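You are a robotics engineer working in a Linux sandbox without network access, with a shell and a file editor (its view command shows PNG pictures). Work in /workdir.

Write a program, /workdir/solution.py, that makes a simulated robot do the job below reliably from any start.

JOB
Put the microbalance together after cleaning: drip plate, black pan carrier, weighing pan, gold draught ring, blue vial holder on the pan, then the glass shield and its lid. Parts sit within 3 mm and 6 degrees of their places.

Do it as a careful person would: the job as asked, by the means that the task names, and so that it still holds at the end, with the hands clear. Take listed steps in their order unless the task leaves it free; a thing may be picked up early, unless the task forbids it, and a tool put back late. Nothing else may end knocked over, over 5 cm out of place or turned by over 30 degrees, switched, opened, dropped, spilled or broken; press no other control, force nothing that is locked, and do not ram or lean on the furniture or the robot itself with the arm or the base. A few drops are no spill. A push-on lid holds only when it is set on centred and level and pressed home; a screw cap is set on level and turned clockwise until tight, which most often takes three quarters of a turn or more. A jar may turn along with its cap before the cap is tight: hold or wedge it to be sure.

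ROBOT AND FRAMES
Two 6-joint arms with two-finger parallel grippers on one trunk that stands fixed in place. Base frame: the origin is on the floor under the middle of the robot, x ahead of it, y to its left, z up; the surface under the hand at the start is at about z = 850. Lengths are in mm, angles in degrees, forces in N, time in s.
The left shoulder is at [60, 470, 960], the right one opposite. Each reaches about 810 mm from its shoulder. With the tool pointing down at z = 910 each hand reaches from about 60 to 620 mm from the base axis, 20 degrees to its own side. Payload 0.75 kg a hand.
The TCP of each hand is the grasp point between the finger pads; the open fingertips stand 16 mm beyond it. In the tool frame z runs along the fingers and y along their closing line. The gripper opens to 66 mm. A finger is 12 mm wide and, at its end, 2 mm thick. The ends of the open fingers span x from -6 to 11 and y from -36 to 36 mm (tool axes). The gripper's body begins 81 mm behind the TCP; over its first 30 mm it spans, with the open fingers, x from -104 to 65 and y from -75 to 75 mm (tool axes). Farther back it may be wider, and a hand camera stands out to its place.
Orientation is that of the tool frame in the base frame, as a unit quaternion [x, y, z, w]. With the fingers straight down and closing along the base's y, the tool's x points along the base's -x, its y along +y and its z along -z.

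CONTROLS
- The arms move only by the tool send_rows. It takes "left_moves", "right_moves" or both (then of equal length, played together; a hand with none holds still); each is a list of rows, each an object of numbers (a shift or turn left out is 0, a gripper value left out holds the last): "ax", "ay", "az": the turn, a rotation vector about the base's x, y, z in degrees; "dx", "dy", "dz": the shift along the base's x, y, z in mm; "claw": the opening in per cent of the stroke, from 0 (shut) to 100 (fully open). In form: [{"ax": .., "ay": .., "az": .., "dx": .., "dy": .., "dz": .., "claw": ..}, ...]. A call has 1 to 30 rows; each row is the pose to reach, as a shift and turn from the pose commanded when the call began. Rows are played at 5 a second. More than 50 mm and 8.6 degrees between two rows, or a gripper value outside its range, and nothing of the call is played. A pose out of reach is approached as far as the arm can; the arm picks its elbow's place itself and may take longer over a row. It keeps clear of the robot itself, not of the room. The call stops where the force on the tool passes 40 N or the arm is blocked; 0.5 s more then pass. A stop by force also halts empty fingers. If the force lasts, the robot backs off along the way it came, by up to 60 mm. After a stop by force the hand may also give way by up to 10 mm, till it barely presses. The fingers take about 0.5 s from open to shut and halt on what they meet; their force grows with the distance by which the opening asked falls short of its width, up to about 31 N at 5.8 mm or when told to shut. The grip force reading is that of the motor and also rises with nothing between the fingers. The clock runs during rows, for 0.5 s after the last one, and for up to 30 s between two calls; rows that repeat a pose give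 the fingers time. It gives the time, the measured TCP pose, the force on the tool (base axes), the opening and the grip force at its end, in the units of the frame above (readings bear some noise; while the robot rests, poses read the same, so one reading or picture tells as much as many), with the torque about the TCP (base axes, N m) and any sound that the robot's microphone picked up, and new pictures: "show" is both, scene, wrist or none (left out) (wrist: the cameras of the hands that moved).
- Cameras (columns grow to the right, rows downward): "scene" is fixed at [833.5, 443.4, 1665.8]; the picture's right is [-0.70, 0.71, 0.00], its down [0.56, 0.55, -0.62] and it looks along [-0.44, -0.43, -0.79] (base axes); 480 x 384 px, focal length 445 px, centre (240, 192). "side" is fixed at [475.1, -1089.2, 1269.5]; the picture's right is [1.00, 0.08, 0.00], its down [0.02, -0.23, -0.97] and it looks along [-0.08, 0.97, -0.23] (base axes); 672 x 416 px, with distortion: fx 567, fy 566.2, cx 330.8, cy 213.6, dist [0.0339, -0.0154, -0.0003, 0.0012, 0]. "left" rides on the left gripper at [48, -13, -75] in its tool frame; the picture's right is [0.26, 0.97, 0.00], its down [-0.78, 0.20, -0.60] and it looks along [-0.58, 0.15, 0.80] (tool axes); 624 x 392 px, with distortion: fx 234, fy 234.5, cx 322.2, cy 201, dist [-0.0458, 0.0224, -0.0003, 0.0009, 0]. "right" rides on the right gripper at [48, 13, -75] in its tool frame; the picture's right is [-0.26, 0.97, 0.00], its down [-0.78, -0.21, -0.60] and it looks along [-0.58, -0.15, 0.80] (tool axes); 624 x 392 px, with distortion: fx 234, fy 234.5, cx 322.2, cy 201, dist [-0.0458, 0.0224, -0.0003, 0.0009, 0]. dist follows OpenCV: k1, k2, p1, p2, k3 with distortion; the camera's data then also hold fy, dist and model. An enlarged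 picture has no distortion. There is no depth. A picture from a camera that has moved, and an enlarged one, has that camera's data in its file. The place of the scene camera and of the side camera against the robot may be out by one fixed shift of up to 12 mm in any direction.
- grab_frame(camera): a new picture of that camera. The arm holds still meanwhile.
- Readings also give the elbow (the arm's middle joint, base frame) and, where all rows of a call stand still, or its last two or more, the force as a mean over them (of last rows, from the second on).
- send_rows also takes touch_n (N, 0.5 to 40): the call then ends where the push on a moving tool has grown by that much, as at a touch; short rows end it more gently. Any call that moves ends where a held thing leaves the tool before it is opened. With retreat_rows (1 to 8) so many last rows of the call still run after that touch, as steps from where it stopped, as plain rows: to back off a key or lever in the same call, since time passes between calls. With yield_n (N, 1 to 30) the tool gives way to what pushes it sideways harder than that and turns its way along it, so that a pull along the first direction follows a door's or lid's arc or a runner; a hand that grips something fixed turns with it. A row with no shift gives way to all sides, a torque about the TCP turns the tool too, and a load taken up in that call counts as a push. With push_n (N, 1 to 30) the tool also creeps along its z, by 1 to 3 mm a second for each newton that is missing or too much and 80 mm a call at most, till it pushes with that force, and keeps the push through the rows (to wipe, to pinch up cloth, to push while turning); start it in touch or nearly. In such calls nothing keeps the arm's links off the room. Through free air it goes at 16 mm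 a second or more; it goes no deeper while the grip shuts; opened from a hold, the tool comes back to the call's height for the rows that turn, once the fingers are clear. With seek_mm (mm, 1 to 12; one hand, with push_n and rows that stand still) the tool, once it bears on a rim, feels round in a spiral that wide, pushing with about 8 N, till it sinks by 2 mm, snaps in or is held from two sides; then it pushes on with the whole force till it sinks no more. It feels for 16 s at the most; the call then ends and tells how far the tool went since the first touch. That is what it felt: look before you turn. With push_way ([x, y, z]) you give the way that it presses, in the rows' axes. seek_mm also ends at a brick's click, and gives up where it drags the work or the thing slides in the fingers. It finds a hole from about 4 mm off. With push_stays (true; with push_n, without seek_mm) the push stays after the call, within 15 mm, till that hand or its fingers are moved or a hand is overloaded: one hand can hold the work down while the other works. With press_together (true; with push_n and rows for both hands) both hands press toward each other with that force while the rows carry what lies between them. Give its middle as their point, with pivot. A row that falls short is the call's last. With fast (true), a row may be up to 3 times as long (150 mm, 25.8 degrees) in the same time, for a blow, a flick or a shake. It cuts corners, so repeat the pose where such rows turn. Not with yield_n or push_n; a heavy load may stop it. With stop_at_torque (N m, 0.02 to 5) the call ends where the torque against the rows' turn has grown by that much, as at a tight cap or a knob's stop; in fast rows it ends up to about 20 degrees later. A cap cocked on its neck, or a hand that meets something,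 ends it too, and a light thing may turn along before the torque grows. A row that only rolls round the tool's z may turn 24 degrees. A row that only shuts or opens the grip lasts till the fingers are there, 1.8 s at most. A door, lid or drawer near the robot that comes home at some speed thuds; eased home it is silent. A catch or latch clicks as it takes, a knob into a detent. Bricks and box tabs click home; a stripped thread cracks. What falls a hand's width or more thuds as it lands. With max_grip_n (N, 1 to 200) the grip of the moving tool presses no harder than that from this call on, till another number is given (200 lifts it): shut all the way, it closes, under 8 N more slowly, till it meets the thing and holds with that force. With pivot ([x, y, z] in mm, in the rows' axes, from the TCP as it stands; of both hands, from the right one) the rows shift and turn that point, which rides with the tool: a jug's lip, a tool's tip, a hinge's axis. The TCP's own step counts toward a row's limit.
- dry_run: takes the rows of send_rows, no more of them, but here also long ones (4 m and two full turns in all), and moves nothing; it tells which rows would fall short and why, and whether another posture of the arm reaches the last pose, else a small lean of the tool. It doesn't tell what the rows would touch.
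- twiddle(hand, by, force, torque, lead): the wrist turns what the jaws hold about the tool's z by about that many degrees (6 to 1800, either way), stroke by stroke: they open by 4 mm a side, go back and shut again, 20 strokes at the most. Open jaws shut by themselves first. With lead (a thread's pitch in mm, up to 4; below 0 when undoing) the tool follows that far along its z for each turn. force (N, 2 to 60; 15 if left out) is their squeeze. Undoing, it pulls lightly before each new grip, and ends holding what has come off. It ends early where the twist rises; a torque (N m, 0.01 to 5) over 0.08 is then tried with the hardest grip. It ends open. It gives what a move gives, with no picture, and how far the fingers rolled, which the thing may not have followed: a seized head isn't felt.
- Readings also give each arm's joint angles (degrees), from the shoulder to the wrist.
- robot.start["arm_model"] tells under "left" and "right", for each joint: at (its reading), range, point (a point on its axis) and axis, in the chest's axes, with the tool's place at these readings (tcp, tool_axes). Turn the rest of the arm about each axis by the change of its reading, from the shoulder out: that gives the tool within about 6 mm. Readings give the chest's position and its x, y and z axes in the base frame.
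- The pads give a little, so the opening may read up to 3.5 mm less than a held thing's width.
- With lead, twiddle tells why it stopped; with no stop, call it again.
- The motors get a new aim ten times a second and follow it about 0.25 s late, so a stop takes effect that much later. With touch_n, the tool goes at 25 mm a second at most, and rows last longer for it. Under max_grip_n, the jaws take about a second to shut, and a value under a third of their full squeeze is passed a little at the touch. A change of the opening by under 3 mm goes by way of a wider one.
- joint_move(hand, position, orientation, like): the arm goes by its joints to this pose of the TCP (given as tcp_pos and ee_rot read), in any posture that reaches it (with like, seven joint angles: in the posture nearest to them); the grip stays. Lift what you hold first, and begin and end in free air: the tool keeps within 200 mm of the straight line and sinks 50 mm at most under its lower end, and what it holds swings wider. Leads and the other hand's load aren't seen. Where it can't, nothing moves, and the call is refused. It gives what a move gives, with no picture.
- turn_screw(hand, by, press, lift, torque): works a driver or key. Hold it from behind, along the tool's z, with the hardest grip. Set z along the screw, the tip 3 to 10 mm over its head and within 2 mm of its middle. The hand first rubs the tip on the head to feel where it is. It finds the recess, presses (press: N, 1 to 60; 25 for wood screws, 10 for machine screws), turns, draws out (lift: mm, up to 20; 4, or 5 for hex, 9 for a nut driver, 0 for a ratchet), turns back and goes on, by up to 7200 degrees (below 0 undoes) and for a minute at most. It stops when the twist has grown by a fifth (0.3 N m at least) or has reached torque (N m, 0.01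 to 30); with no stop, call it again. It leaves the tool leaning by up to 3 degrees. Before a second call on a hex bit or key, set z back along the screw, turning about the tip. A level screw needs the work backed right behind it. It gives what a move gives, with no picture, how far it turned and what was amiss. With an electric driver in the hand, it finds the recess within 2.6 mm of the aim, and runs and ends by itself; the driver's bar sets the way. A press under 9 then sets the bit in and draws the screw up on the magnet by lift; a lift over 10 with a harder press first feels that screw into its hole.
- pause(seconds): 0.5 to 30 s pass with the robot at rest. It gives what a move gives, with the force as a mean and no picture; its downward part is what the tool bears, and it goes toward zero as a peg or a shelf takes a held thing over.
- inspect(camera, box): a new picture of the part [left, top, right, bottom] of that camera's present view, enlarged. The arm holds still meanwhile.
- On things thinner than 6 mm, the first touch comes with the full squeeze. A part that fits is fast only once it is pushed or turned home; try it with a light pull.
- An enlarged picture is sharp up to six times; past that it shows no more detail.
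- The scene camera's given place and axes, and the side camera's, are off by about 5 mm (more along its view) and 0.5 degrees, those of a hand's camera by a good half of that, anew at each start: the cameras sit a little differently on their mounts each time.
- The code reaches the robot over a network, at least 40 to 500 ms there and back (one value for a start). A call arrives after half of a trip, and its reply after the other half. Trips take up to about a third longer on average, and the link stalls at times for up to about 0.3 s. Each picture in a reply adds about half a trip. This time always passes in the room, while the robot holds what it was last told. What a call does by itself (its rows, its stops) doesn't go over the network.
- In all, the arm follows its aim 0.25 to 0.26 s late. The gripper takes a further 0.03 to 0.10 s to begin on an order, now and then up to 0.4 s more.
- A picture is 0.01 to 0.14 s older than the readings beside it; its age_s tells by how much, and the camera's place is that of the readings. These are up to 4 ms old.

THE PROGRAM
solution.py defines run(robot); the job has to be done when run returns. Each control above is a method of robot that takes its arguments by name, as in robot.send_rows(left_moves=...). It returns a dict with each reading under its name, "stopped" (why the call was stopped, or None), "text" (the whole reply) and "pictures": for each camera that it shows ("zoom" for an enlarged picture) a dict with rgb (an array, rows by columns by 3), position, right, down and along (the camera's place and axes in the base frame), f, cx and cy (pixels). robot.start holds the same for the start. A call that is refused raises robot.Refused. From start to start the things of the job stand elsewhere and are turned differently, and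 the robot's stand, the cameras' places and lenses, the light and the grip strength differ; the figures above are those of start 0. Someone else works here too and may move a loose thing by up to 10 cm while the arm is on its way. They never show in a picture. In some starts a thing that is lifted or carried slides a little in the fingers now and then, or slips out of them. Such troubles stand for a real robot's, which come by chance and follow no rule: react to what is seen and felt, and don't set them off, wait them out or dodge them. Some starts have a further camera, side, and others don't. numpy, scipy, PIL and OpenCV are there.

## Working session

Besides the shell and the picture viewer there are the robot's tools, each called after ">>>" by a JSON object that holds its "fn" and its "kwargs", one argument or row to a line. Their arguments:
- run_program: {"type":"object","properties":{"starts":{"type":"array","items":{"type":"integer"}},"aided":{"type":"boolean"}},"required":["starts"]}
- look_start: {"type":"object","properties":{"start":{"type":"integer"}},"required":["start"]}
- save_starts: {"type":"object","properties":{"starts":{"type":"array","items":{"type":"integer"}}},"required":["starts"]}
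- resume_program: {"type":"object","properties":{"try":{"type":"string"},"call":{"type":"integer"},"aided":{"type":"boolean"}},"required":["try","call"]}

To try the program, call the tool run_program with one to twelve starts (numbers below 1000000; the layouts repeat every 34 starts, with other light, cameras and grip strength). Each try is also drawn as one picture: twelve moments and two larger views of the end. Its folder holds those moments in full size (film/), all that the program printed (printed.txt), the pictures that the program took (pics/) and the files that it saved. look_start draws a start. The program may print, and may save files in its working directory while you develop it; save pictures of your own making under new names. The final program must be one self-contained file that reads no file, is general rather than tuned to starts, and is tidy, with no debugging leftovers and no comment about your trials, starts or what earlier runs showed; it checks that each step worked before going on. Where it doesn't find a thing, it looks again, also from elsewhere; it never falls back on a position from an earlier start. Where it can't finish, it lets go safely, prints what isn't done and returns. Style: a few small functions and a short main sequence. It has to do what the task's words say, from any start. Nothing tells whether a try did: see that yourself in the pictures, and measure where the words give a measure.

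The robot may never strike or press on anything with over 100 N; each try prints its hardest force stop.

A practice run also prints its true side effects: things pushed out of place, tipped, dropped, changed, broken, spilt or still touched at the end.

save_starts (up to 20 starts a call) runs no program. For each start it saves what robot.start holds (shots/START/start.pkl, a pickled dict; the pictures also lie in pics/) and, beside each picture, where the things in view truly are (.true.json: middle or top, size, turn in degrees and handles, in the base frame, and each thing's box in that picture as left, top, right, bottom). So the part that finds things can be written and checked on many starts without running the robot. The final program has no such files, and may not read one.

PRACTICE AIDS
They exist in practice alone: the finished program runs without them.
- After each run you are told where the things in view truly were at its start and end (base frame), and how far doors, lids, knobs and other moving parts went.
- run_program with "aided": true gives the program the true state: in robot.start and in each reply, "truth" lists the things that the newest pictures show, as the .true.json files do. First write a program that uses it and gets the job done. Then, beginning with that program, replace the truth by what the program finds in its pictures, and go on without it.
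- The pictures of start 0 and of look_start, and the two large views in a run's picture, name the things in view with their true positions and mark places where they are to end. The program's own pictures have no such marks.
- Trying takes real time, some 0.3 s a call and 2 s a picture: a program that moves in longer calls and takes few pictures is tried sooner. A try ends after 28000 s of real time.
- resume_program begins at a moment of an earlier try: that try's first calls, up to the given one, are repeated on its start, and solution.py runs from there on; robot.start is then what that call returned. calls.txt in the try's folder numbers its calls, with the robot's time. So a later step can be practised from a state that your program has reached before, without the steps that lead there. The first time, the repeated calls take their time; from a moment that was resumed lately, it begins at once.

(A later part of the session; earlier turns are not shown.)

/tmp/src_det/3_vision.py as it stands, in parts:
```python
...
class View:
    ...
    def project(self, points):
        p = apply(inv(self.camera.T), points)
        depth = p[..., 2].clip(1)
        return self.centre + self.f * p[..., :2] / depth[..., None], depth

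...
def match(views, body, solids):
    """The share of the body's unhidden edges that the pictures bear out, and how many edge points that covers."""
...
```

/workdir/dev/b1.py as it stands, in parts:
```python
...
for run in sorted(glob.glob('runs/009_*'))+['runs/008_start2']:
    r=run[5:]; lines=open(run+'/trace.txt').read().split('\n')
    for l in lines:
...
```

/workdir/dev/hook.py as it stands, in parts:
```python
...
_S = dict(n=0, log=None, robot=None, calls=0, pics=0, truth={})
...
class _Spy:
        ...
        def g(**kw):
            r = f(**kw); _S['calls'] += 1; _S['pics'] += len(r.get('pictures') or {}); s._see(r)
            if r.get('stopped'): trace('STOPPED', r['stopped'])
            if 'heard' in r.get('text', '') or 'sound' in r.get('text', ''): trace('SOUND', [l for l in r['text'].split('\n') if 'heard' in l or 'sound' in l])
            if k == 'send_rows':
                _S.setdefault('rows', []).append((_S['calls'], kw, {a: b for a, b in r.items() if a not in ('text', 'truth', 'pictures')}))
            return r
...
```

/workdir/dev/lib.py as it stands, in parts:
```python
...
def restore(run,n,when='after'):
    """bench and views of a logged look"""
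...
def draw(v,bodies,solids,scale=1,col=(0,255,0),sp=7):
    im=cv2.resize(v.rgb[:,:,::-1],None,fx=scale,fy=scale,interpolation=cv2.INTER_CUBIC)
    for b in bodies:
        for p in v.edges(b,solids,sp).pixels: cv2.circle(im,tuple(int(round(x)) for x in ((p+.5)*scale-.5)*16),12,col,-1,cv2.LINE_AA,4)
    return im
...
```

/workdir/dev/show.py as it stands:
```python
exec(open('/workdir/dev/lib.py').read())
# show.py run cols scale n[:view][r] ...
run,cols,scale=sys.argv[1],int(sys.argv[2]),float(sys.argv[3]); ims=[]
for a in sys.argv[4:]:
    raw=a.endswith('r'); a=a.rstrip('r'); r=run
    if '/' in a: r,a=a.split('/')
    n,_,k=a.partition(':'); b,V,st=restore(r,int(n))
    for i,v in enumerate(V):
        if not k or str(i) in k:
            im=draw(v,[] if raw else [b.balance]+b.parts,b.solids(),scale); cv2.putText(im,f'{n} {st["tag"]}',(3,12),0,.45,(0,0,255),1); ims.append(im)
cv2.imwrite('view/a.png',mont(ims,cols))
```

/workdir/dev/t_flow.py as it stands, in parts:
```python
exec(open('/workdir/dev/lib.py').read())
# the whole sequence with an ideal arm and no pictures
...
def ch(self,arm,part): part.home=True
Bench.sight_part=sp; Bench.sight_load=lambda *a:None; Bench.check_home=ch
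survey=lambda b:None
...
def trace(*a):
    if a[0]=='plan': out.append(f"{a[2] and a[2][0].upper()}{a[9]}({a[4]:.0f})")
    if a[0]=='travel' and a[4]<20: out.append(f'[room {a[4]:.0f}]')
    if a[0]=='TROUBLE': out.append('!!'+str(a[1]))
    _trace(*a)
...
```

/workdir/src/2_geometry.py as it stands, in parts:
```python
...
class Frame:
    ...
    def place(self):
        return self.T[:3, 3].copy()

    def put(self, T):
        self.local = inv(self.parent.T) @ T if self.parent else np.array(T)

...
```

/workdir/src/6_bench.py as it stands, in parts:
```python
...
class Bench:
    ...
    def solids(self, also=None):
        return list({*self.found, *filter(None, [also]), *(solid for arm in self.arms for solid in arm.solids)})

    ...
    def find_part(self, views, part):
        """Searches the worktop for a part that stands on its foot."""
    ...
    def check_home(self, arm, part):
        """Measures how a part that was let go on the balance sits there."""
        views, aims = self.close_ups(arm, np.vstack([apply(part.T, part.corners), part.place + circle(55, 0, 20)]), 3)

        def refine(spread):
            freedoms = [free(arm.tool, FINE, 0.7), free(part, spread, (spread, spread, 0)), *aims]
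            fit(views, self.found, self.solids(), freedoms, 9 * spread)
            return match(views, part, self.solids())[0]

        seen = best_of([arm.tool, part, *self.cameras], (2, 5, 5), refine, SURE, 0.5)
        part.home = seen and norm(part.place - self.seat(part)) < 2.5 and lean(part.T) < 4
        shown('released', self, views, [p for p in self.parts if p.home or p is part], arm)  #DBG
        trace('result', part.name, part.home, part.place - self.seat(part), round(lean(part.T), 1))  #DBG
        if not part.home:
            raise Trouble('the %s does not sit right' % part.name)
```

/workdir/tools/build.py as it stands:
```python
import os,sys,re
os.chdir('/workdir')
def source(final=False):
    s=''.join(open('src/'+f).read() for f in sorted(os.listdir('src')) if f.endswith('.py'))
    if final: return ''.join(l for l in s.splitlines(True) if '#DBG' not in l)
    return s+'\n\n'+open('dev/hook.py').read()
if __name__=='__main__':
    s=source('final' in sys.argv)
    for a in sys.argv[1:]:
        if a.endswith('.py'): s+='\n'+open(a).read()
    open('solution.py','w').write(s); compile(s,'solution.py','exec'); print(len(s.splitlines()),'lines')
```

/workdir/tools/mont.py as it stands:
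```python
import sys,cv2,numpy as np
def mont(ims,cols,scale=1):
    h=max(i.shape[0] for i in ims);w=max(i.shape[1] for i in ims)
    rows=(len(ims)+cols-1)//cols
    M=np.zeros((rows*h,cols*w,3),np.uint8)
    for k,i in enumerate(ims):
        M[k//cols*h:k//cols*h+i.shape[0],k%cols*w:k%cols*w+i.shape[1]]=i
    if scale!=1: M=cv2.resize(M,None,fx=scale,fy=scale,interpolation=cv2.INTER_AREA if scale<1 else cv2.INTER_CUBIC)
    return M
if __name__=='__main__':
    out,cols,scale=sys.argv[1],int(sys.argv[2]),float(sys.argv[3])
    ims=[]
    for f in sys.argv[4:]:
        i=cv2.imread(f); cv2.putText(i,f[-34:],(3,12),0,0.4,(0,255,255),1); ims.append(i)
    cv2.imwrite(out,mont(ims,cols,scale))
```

View /workdir/view/b.png

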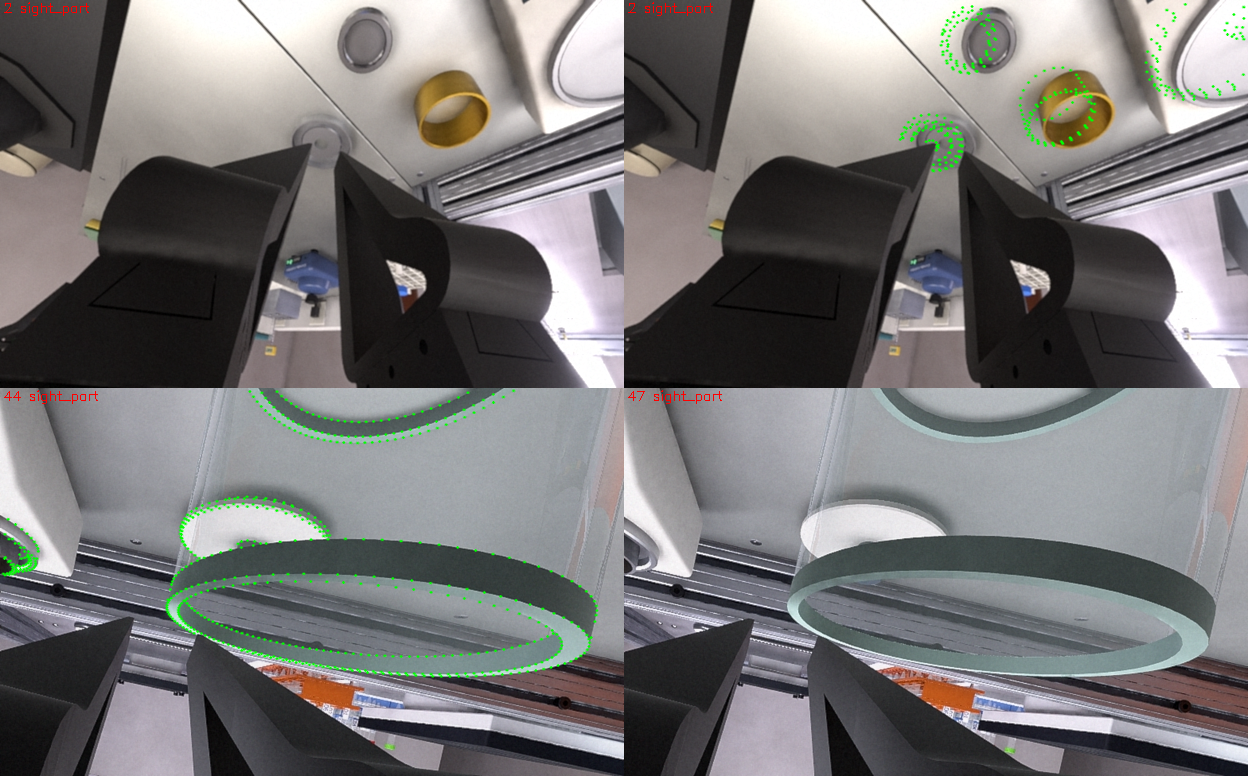

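View /workdir/view/a.png

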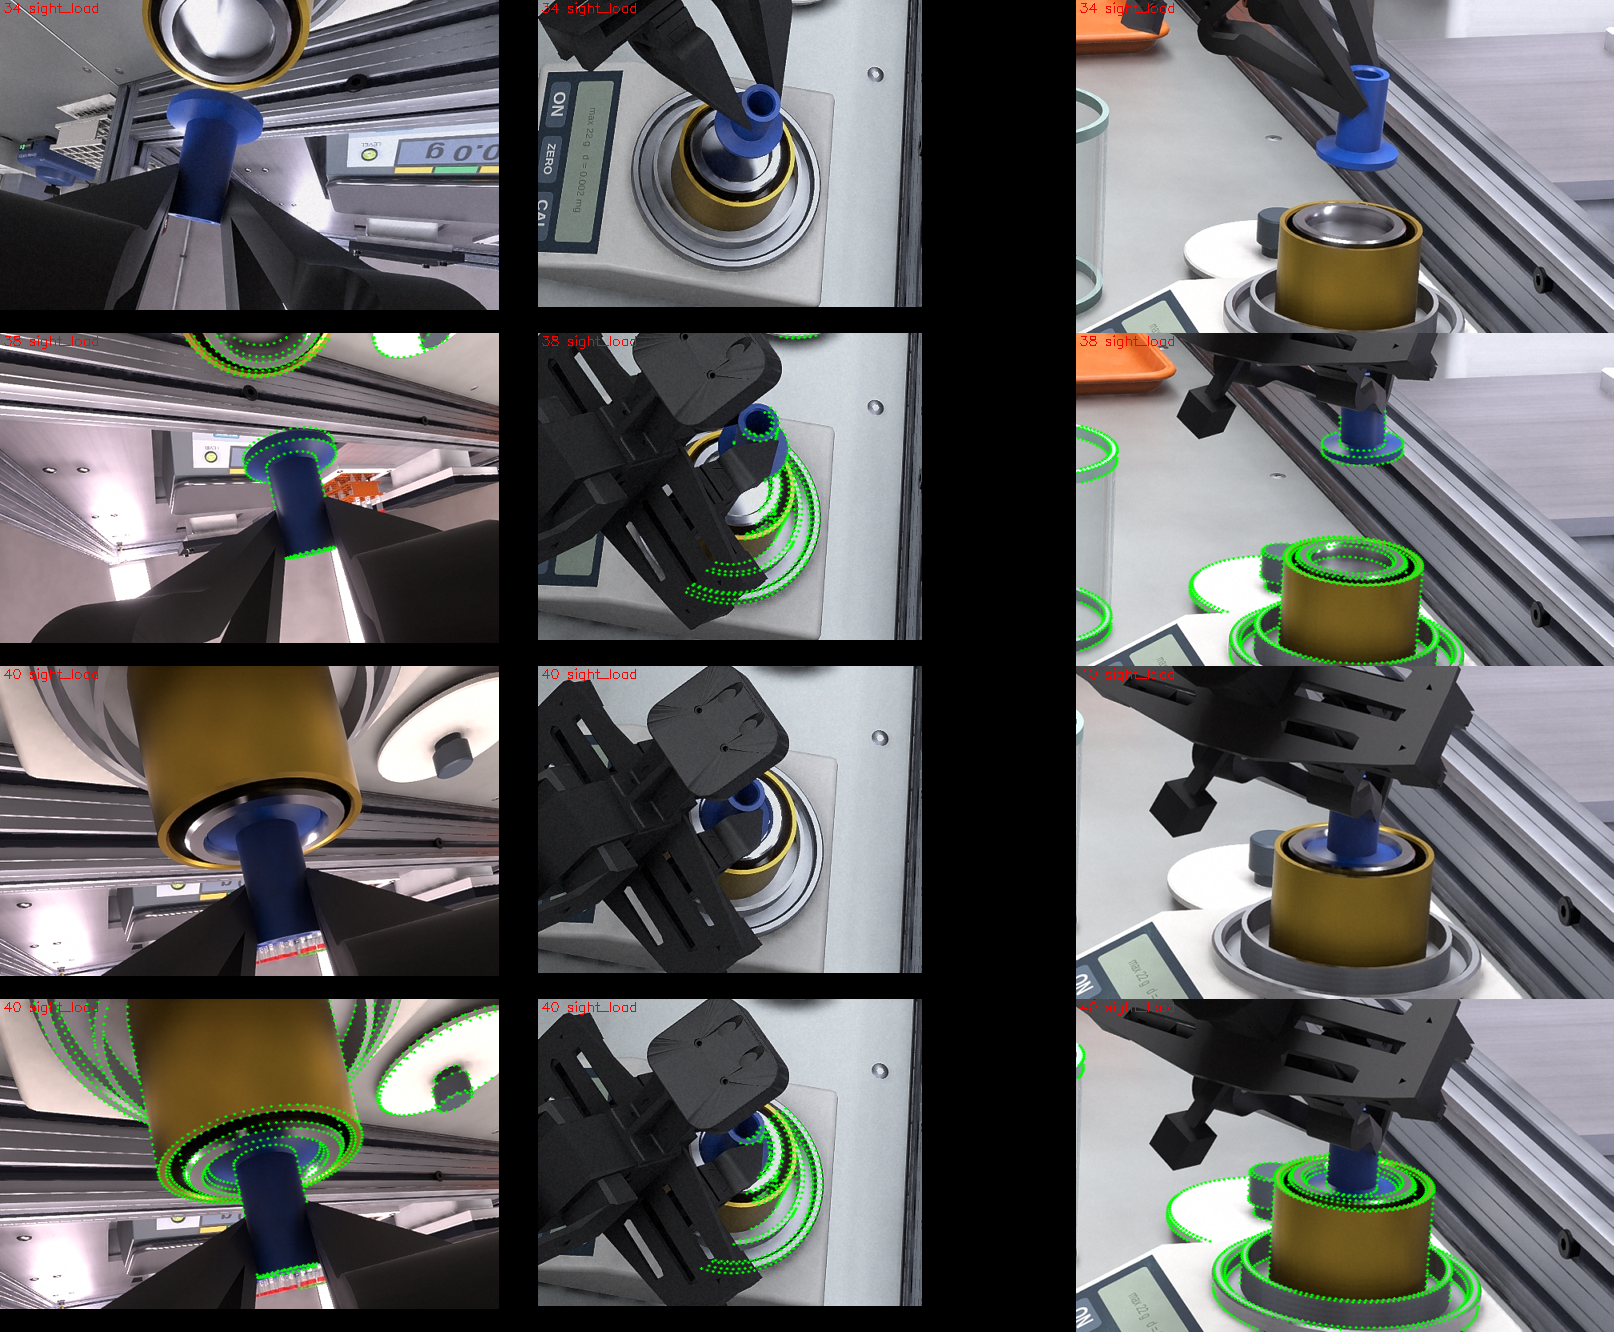

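```bash
cd /workdir && cat > dev/digest.py <<'EOF'
import sys,re,glob,os
# digest.py run [starts]: one line per step
for d in sorted(glob.glob(f'/workdir/runs/{sys.argv[1]}_start*')):
    if sys.argv[2:] and d.split('start')[-1] not in sys.argv[2:]: continue
    print('==',os.path.basename(d)); line=''; g=[]; sh=0
    for l in open(d+'/trace.txt'):
        m=re.match(r'\[(\d+)\]\s+(.*)',l)
        if not m: print(l.rstrip()[:200]); continue
        n,t=m.groups(); w=t.split()
        if w[0]=='guess': g.append(float(w[-1])); continue
        if w[0]=='shift': sh+=1; continue
        if w[0] in('joints','left','search'): continue
        pre=f' s{sh}' if sh else ''; sh=0
        if w[0]=='plan':
            print(line); line=f"[{n}] {w[2]} {w[3][0].upper()}{re.search(r'tilt (\S+)',t).group(1)}{'' if float(re.search(r'to \[(.*?)\]',t).group(1).split()[2])>870 else ' RELAY'}"
        elif w[0]=='travel': line+=pre+(f' room{w[-1]}' if float(w[-1])<20 else '')
        elif w[0].startswith('look'):
            k=w[0][4:]; sc=f'{max(g):.2f}'[1:]+(f'x{len(g)}' if len(g)>1 else '') if g else ''; g=[]
            if w[1]=='sight_part': line+=f'{pre} P{k}{sc}'
            elif w[1]=='sight_load':
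                p=[float(x) for x in re.search(r'part \[(.*?)\]',t).group(1).split()]; tr=re.search(r'TRUE \[(.*?)\]',t)
                e=max(abs(a-float(b)) for a,b in zip(p,tr.group(1).split())) if tr else 0
                line+=f"{pre} L{k}{sc}({p[0]:.1f},{p[1]:.1f},{p[2]:.0f} l{float(re.search(r'lean (\S+)',t).group(1)):.0f} t{float(re.search(r'tilt (\S+)',t).group(1)):.0f}{f' ERR{e:.1f}' if e>1.3 else ''})"
            elif w[1]=='released': line+=f' R{k}{sc}'
            elif w[1]!='update': line+=f'{pre} {w[1]}{k}{sc}'
        elif w[0]=='grip': line+=f'{pre} G{w[3]}'
        elif w[0]=='result': line+=' => '+re.sub(r'\s+',' ',' '.join(w[3:]))
        else: line+=f'{pre} <<{n} '+re.sub(r'\s+',' ',t)[:110]+'>>'
    print(line)
EOF
python --version; sed -i "s/re.search(r'tilt (\\\\S+)',t).group(1)/val('tilt',t)/g; s/re.search(r'lean (\\\\S+)',t).group(1)/val('lean',t)/g; s/re.search(r'to \\\\\[(.\*?)\\\\\]',t).group(1)/vec('to',t)/g" dev/digest.py && sed -i "2a val=lambda k,t:re.search(k+r' (\\\\S+)',t).group(1)\nvec=lambda k,t:re.search(k+r' \\\\[(.*?)\\\\]',t).group(1)" dev/digest.py && python dev/digest.py 011 9 17 21 32 15 | cut -c1-330 | grep -v "not get round"
```

```text
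Python 3.13.15
== 011_start15

[13] plate R40 P2.66 P3.66x2 s1 P4.74 s5 G1.6 L5.69(3.5,-7.5,102 l4 t40) s7 L6.69(-1.7,0.6,66 l0 t40) s7 L7.74(0.0,0.7,53 l2 t41) R8.73 => True [-0.1 0.5 -0. ] 0.0
[65] carrier L50 P10.73 P11.68 s1 P12.72 s4 G36.3 L13.48x10(-4.1,-0.0,117 l2 t53) s5 L14.57(-0.6,-0.2,93 l0 t52) s6 L15.56(0.3,-0.3,68 l2 t52) R16.65 => True [-0. 0.1 -0.1] 0.1
[112] pan R45 P18.64 s1 P19.68 s4 G49.1 L20.54(5.9,-2.3,140 l5 t45) s6 L21.58(0.6,-0.8,99 l0 t45) s3 L22.57(-0.2,0.1,87 l0 t45) R23.58 => True [-0.3 0.1 0.5] 0.1
[157] ring L50 P25.71 s1 P26.76 s6 G61.7 L27.67(-1.1,3.1,136 l2 t50) s10 L28.73(-2.0,-1.3,64 l1 t50) s8 L29.65(0.5,-0.6,55 l1 t50) R30.69 => True [ 0.3 -0.6 0.1] 0.1
[211] holder L50 P32.64 s1 P33.64 s6 G17.8 L34.40x10(-2.0,1.3,136 l2 t52 ERR3.7) <<230 TROUBLE the vial holder cannot be made out in the hand>> s4
[245] holder R50 P36.69 s1 P37.73 s6 G17.7 L38.51x3(1.1,-0.9,154 l5 t51) s5 L39.47x10(0.2,-0.3,106 l1 t51) s3 L40.45x10(-0.2,0.2,95 l0 t51) R41.62 => True [-0.5 -0. 0.5] 0.1
== 011_start17

[12] plate R35 RELAY P2.59 P3.66 s1 P4.66 s3 G1.1 L5.72(-193.4,38.9,30 l3 t37) s4 L6.71(-192.8,41.7,8 l1 t37) s4 L7.72(-193.3,42.8,1 l2 t37)
[53] plate L30 P9.55 P10.60 s1 P11.62 s3 G1.5 L12.57(3.3,2.8,114 l2 t31) s8 L13.61(-0.7,-0.8,70 l1 t32) s5 L14.66(0.4,-0.7,53 l2 t32) R15.73 => True [ 0.3 -0.6 0. ] 0.0
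[100] carrier L30 P17.60 s1 P18.65 s4 G36.5 L19.63(-3.6,7.8,108 l3 t32) s4 L20.65(-1.4,-0.7,89 l0 t32) s5 L21.70(-0.1,0.2,68 l0 t32) R22.72 => True [ 0.1 -0.1 0.1] 0.1
[144] pan R20 RELAY P24.65 s1 P25.70 s5 G49.0 L26.58(-240.4,-186.7,28 l2 t22 ERR1.5) s3 L27.59(-239.9,-184.7,8 l0 t22) s2 L28.56(-239.6,-185.0,1 l2 t22)
[180] pan L30 P30.51 s1 P31.57 s5 G49.0 L32.49x10(-2.5,4.9,120 l1 t30) s2 L33.55(-0.2,-0.1,97 l0 t30) s2 L34.54(-0.7,-0.3,87 l0 t30) R35.64 => True [-0.7 -0.4 0.5] 0.3
[220] ring L35 P37.68 s1 P38.71 s5 G62.1 L39.71(-3.3,7.0,128 l1 t36) s9 L40.72(-1.8,-0.8,65 l2 t36) s8 L41.68(0.2,0.2,55 l0 t36) R42.77 => True [0.2 0.2 0.1] 0.1
[272] holder L35 P44.68 s1 P45.67 s5 G18.8 L46.51(-10.1,3.5,142 l3 t34) s6 L47.54(0.1,-0.3,108 l0 t35) s4 L48.55(-0.2,-0.6,95 l0 t35) R49.68 => True [-0.3 -0.6 0.6] 0.4
[317] shield L35 P51.71 s1 P52.74 s5 <<328 MOVED glass shield [403.0, 306.0, 900.0] [400.0, 307.0, 900.0] 0>> G3.0 L53.60(-5.0,2.0,135 l2 t35) s9 L54.61(-0.2,0.2,67 l1 t35) s8 L55.58(0.2,-0.0,52 l0 t35) R56.81 => True [ 0.3 -0.2 0.2] 0.1
[369] lid L40 P58.71 s1 P59.75 s5 G22.8 L60.52(-0.2,-0.9,191 l2 t41) s4 L61.56(-0.7,-0.5,157 l0 t41) s7 L62.55(-0.5,-0.4,146 l0 t41) R63.74 => True [-0.6 -0.3 0.2] 0.1
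== 011_start21

[12] plate R20 RELAY P2.54 P3.51 s1 P4.57 s4 G1.3 L5.57(-103.6,-150.1,30 l2 t21) s4 L6.57(-103.5,-148.3,8 l2 t21) s1 L7.56(-103.8,-148.9,0 l0 t21)
[50] plate L30 P9.40x4 <<53 TROUBLE the drip plate is not where it was>>
[60] plate L30 P11.41x3 P12.47x2 s1 P13.58 s3 G1.8 L14.55(-2.1,4.0,109 l1 t31) s6 L15.60(0.1,-0.3,70 l1 t31) s10 L16.62(-0.4,0.0,52 l0 t31) R17.69 => True [-0.4 0. 0. ] 0.0
[110] carrier L35 P19.64 s1 P20.66 s4 G36.5 L21.54(0.6,6.8,113 l1 t35) s5 L22.61(-0.2,-0.7,94 l0 t35) s10 L23.61(0.2,0.1,68 l1 t37) R24.65 => True [ 0.3 -0.1 0. ] 0.1
[159] pan L35 P26.53 s1 P27.53 s4 G48.9 L28.48x10(-2.2,-1.8,133 l5 t35) s6 L29.52(-0.6,-0.0,99 l0 t35) s5 L30.52(0.2,-0.0,88 l0 t35) R31.58 => True [ 0. -0.1 0.5] 0.1
[204] ring R35 RELAY P33.65 s1 P34.69 s8 G62.0 L35.74(-183.2,-103.0,23 l4 t38) s3 L36.75(-185.9,-97.9,7 l2 t38) s2 L37.73(-183.3,-97.7,0 l1 t38)
[246] ring L35 P39.66 s1 P40.70 s6 G61.7 L41.66(-2.7,7.3,138 l2 t37) s8 L42.68(0.5,-1.3,67 l1 t37) s6 L43.63(0.4,0.1,55 l1 t37) R44.74 => True [-0. 0.2 0.1] 0.0
[296] holder L35 P46.64 s1 P47.67 s5 G18.5 L48.47x10(10.2,3.0,141 l4 t35) s3 L49.49x10(0.6,0.5,108 l1 t35) s5 L50.53(0.3,-0.8,95 l1 t35) R51.63 => True [ 0.2 -0.9 0.5] 0.0
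[338] shield L40 P53.69 s1 P54.74 s5 <<349 MOVED glass shield [380.0, 264.0, 900.0] [374.0, 263.0, 900.0] 0>> G3.6 L55.65(9.7,10.7,136 l3 t40) s9 L56.61(-0.6,-0.8,65 l0 t40) s4 L57.63(1.3,-0.3,58 l1 t41) <<374 BLOCKED [ 1.3 -0.3 5.6]>> s1 L58.61(0.9,-1.0,62 l0 t40) s6 L59.63(0.7,-0.4,52 l0 t41) R60.76 => True [ 0.6 -0.4 0.2] 0.1
[399] lid L40 P62.70 s1 P63.71 s5 G22.8 L64.52(2.9,3.5,188 l4 t40) s5 L65.54(0.1,0.0,159 l0 t40) s5 L66.53(0.9,-1.0,145 l0 t40) R67.75 => True [ 0.9 -1.1 0.1] 0.1
== 011_start32

[12] plate R50 P2.66 P3.77x2 s1 P4.80 s3 G1.9 room8.4 L5.67(-13.8,-0.6,99 l5 t51) s8 L6.67(0.7,-2.2,68 l1 t51) s12 L7.72(0.4,0.1,53 l1 t51) R8.74 => True [ 0.3 0.1 -0. ] 0.0
[67] carrier R55 RELAY P10.67x2 s1 P11.73 s4 G37.0 L12.78(-247.1,-86.6,23 l1 t55) s4 L13.75(-245.1,-91.9,10 l2 t55) s4 L14.72(-245.6,-91.3,1 l2 t55)
[107] carrier L20 P16.72 P17.66 s1 P18.68 s3 G36.6 L19.64(-0.0,7.5,119 l0 t20) s3 L20.68(-0.1,0.3,93 l1 t20) s6 L21.66(0.2,-0.1,68 l1 t20) R22.66 => True [ 0. -0. 0.] 0.1
[152] pan L20 P24.59 s1 P25.62 s4 G48.8 L26.57(0.8,5.3,125 l2 t22) s2 L27.59(-0.8,0.6,98 l0 t22) s5 L28.57(0.7,-0.2,87 l0 t22) R29.62 => True [ 0.7 -0.4 0.5] 0.2
[194] ring L30 P31.67 s1 P32.73 s5 G61.0 L33.72(2.3,4.2,127 l0 t31) s7 L34.71(0.5,-0.1,68 l2 t31) s7 L35.69(0.3,-0.1,55 l0 t31) R36.74 => True [ 0.3 -0. 0. ] 0.0
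[245] holder L30 P38.66 s1 P39.70 s4 G17.8 L40.56(-2.0,-1.7,134 l1 t31) s3 L41.58(-0.2,0.2,108 l0 t31) s3 L42.64(0.3,0.8,95 l0 t31) R43.59 => True [0.1 0.6 0.7] 0.5
[284] shield L30 P45.71 s1 P46.75 s5 G3.0 L47.65(-2.4,-0.7,127 l1 t30) s8 L48.66(0.0,-0.3,66 l2 t30) s4 L49.64(0.5,-0.8,53 l2 t30) R50.78 => True [ 0.3 -0.4 0.2] 0.1
[332] lid L30 P52.76 s1 P53.80 s4 G22.9 L54.56(-6.7,-3.1,182 l1 t30) s5 L55.63(-0.2,-0.2,156 l0 t30) s3 L56.62(-0.2,-0.3,145 l0 t30) R57.72 => True [-0.2 -0.3 0.1] 0.0
== 011_start9

[12] plate R20 P2.60 P3.59 s1 P4.63 s3 G1.9 L5.60(-5.1,0.4,106 l1 t20) s6 L6.63(0.1,-0.3,71 l0 t20) s10 L7.68(0.4,-0.0,52 l0 t20) R8.76 => True [ 0.4 -0.1 -0. ] 0.1
[62] carrier R30 P10.72 s1 P11.72 s3 G36.2 L12.59(0.3,0.8,118 l1 t31) s3 L13.64(0.2,-1.0,93 l1 t31) s8 L14.64(0.3,0.0,68 l1 t31) R15.68 => True [ 0.2 -0.2 -0. ] 0.1
[105] pan R30 P17.53 s1 P18.60 s4 G49.2 L19.50(-9.0,-0.1,127 l0 t31) s3 L20.49x10(0.1,-0.3,100 l0 t31) s4 L21.50x10(0.0,-0.1,87 l0 t31) R22.65 => True [-0.2 -0.2 0.5] 0.1
[145] ring R30 P24.68 s1 P25.76 s5 G62.0 L26.67(-6.1,2.3,135 l1 t30) s6 L27.66(0.0,-0.5,66 l2 t30) s4 L28.62(0.5,0.6,55 l1 t32) R29.75 => True [ 0.7 0.7 -0. ] 0.1
[191] holder L30 P31.70 P32.73 s1 P33.71 s5 G17.7 L34.60(-4.1,2.0,125 l3 t32) s4 L35.63(-0.9,0.3,109 l0 t32) s6 L36.66(0.1,0.3,95 l0 t32) R37.67 => True [-0.1 0.3 0.5] 0.1
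[238] shield R30 P39.67 s1 P40.75 s3 G3.2 L41.69(0.8,-0.1,130 l1 t30) s10 L42.66(-0.2,-0.6,64 l2 t30) s4 L43.63(0.8,-0.1,53 l2 t30) R44.77 => True [0.7 0.2 0.1] 0.0
[286] lid L40 P46.75 s1 P47.82 s4 G22.9 L48.70(-5.2,-2.7,184 l1 t41) s3 L49.72(-0.1,0.4,159 l0 t41) s4 L50.73(1.3,0.5,145 l0 t41) R51.76 => True [ 0.2 -0.5 0.1] 0.0
```

```bash
cd /workdir && grep -v joints runs/011_start21/trace.txt | sed -n '/^\[50\]/,/^\[66\]/p' | cut -c1-200; python dev/show.py 011_start21 3 0.85 9r 11r 11 12r 12 13r
```

```text
[50] look8 update balance:0.57/305,0.56/362,0.55/410,0.57/490,0.53/413,0.56/163 shield:0.64/97,0.62/386,0.64/450,0.00/0,0.72/430,0.78/479 lid:0.00/0,0.64/188,0.61/220,0.00/0,0.62/293,0.62/329 ring:0.7
[50] plan drip plate left cost 1.2 1.2 to [584.  96. 902.] tilt 30 [-52.5  61.2  40.8  -9.   49.1  17.8] [-39.8  53.6  44.8   2.8  51.6  -5.5]
[51] travel left 0 0 26
[52]     left [ 0.6 -2.6 -6.1]
[53]     guess [480.2 -52.9 850. ] 0.4
[53]     guess [480.2 -52.9 850. ] 0.4
[53]     guess [444.2 -90.9 850. ] 0.04
[53]     guess [480.2  -8.9 850. ] 0.04
[53] look9 sight_part plate:0.07/219 bias [0. 0. 0.] [0. 0. 0.]
[53] TROUBLE the drip plate is not where it was
[53] travel left 0 0 26
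[54]     left [-4.   0.8 -0. ]
[60] look10 update balance:0.57/305,0.57/362,0.55/410,0.56/490,0.52/413,0.58/163 shield:0.64/97,0.62/386,0.64/450,0.00/0,0.72/430,0.78/479 lid:0.00/0,0.64/188,0.61/220,0.00/0,0.62/293,0.62/329 ring:0.
[60] plan drip plate left cost 1.2 1.2 to [584.  96. 902.] tilt 30 [-52.5  61.2  40.8  -9.   49.1  17.8] [-39.8  53.6  44.8   2.8  51.6  -5.5]
[61] travel left 0 0 26
[62]     left [-0.6 -4.5 -5.9]
[63]     guess [480.2 -52.9 850. ] 0.41
[63]     guess [480.2 -52.9 850. ] 0.41
[63]     guess [502.2  -8.9 850. ] 0.07
[63] look11 sight_part plate:0.41/239 bias [-0.9 -4.6 -6.9] [ 0.5 -3.7 -1.5]
[63] travel left 0 0 26
[64]     left [-0.1 -0.8  3.4]
[65]     guess [480.5 -52.8 850. ] 0.47
[65]     guess [480.5 -52.8 850. ] 0.47
[65] look12 sight_part plate:0.47/529 bias [-4.8 -5.8 -6.7] [-1.  -3.7 -1.7]
[65]   shift [  1.4  -1.9 -13.4] 1.6
[66]     left [ 0.8 -0.5  3.1]
```

View /workdir/view/a.png

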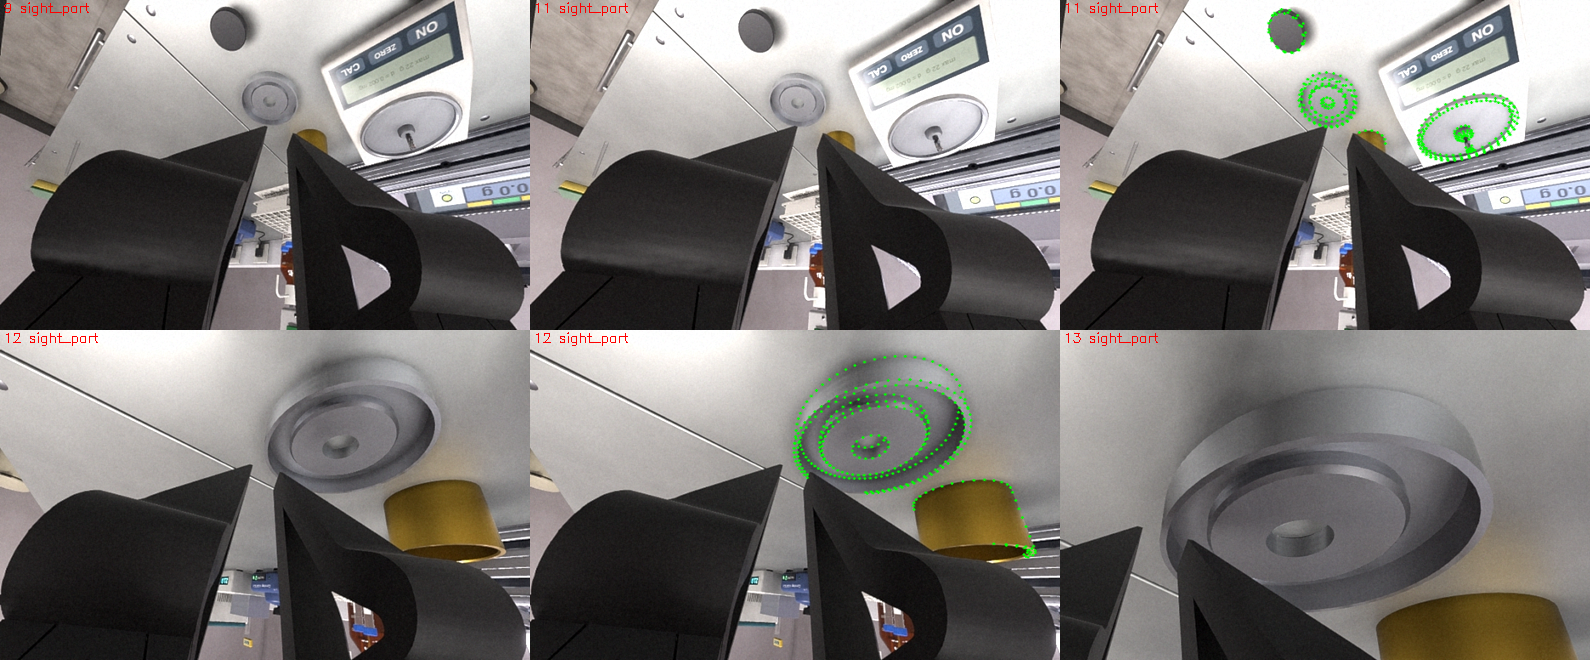

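```bash
cd /workdir && cat > dev/t_false.py <<'EOF'
exec(open('/workdir/dev/lib.py').read())
# scores of the best false find for parts that are no longer on the bench
import io
for run in sys.argv[1:]:
    ns=[int(l.split('look')[1].split()[0]) for l in open(f'runs/{run}/trace.txt') if ' update ' in l]
    b,V,st=restore(run,ns[-1]); out=[]
    for p in b.parts:
        if not p.home: continue
        T=p.T; _S['log']=io.StringIO(); b.found.remove(p); b.find_part(V,p)
        sc=[float(l.split()[-1]) for l in _S['log'].getvalue().splitlines()]
        out.append(f"{p.name.split()[1]} {max(sc):.2f}" + (f' {p.place.round()}' if max(sc)>.33 else ''))
        p.put(T)
        if p not in b.found: b.found.append(p)
    print(run,*out,sep=' | ',flush=True)
EOF
python dev/t_false.py 011_start9 011_start15 011_start17 011_start21 011_start32
```

```text
011_start9 | plate 0.12 | carrier 0.19 | pan 0.16 | ring 0.45 [458. 111. 850.] | holder 0.16 | shield 0.18
011_start15 | plate 0.15 | carrier 0.16 | pan 0.11 | ring 0.20 | holder 0.39 [  0.   0. 850.]
011_start17 | plate 0.09 | carrier 0.21 | pan 0.21 | ring 0.29 | holder 0.20 | shield 0.23
011_start21 | plate 0.11 | carrier 0.22 | pan 0.15 | ring 0.15 | holder 0.41 [624. 223. 850.] | shield 0.21
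011_start32 | plate 0.08 | carrier 0.21 | pan 0.15 | ring 0.17 | holder 0.31 | shield 0.19
```

```bash
cd /workdir && cat > /tmp/x.py <<'EOF'
exec(open('/workdir/dev/lib.py').read())
ims=[]
for run,name in (('011_start9','draught ring'),('011_start21','vial holder')):
    ns=[int(l.split('look')[1].split()[0]) for l in open(f'runs/{run}/trace.txt') if ' update ' in l]
    b,V,st=restore(run,ns[-1]); p=[p for p in b.parts if p.name==name][0]; b.found.remove(p); b.find_part(V,p)
    for v in V:
        m=match([v],p,b.solids()); print(v.camera.name,m)
        if m[1] and len(ims)<6:
            c=v.project(p.place+[0,0,20])[0].astype(int); im=draw(v,[p],b.solids(),3,sp=4); x,y=np.maximum(c*3-200,0); ims.append(im[y:y+400,x:x+400])
cv2.imwrite('view/a.png',mont(ims,3))
EOF
python /tmp/x.py | grep -v guess
```

```text
scene (0.0, 0)
scene (0.009395839551826539, 158)
scene (0.003348173911365518, 177)
side (0.5544469706300232, 40)
side (0.5715893586084508, 52)
side (0.6009053822974084, 66)
scene (0.0, 0)
scene (0.5481881569657061, 40)
scene (0.540514124596181, 43)
side (0.00870845738487939, 31)
side (0.03031691824194729, 116)
side (0.026319815652682134, 129)
```

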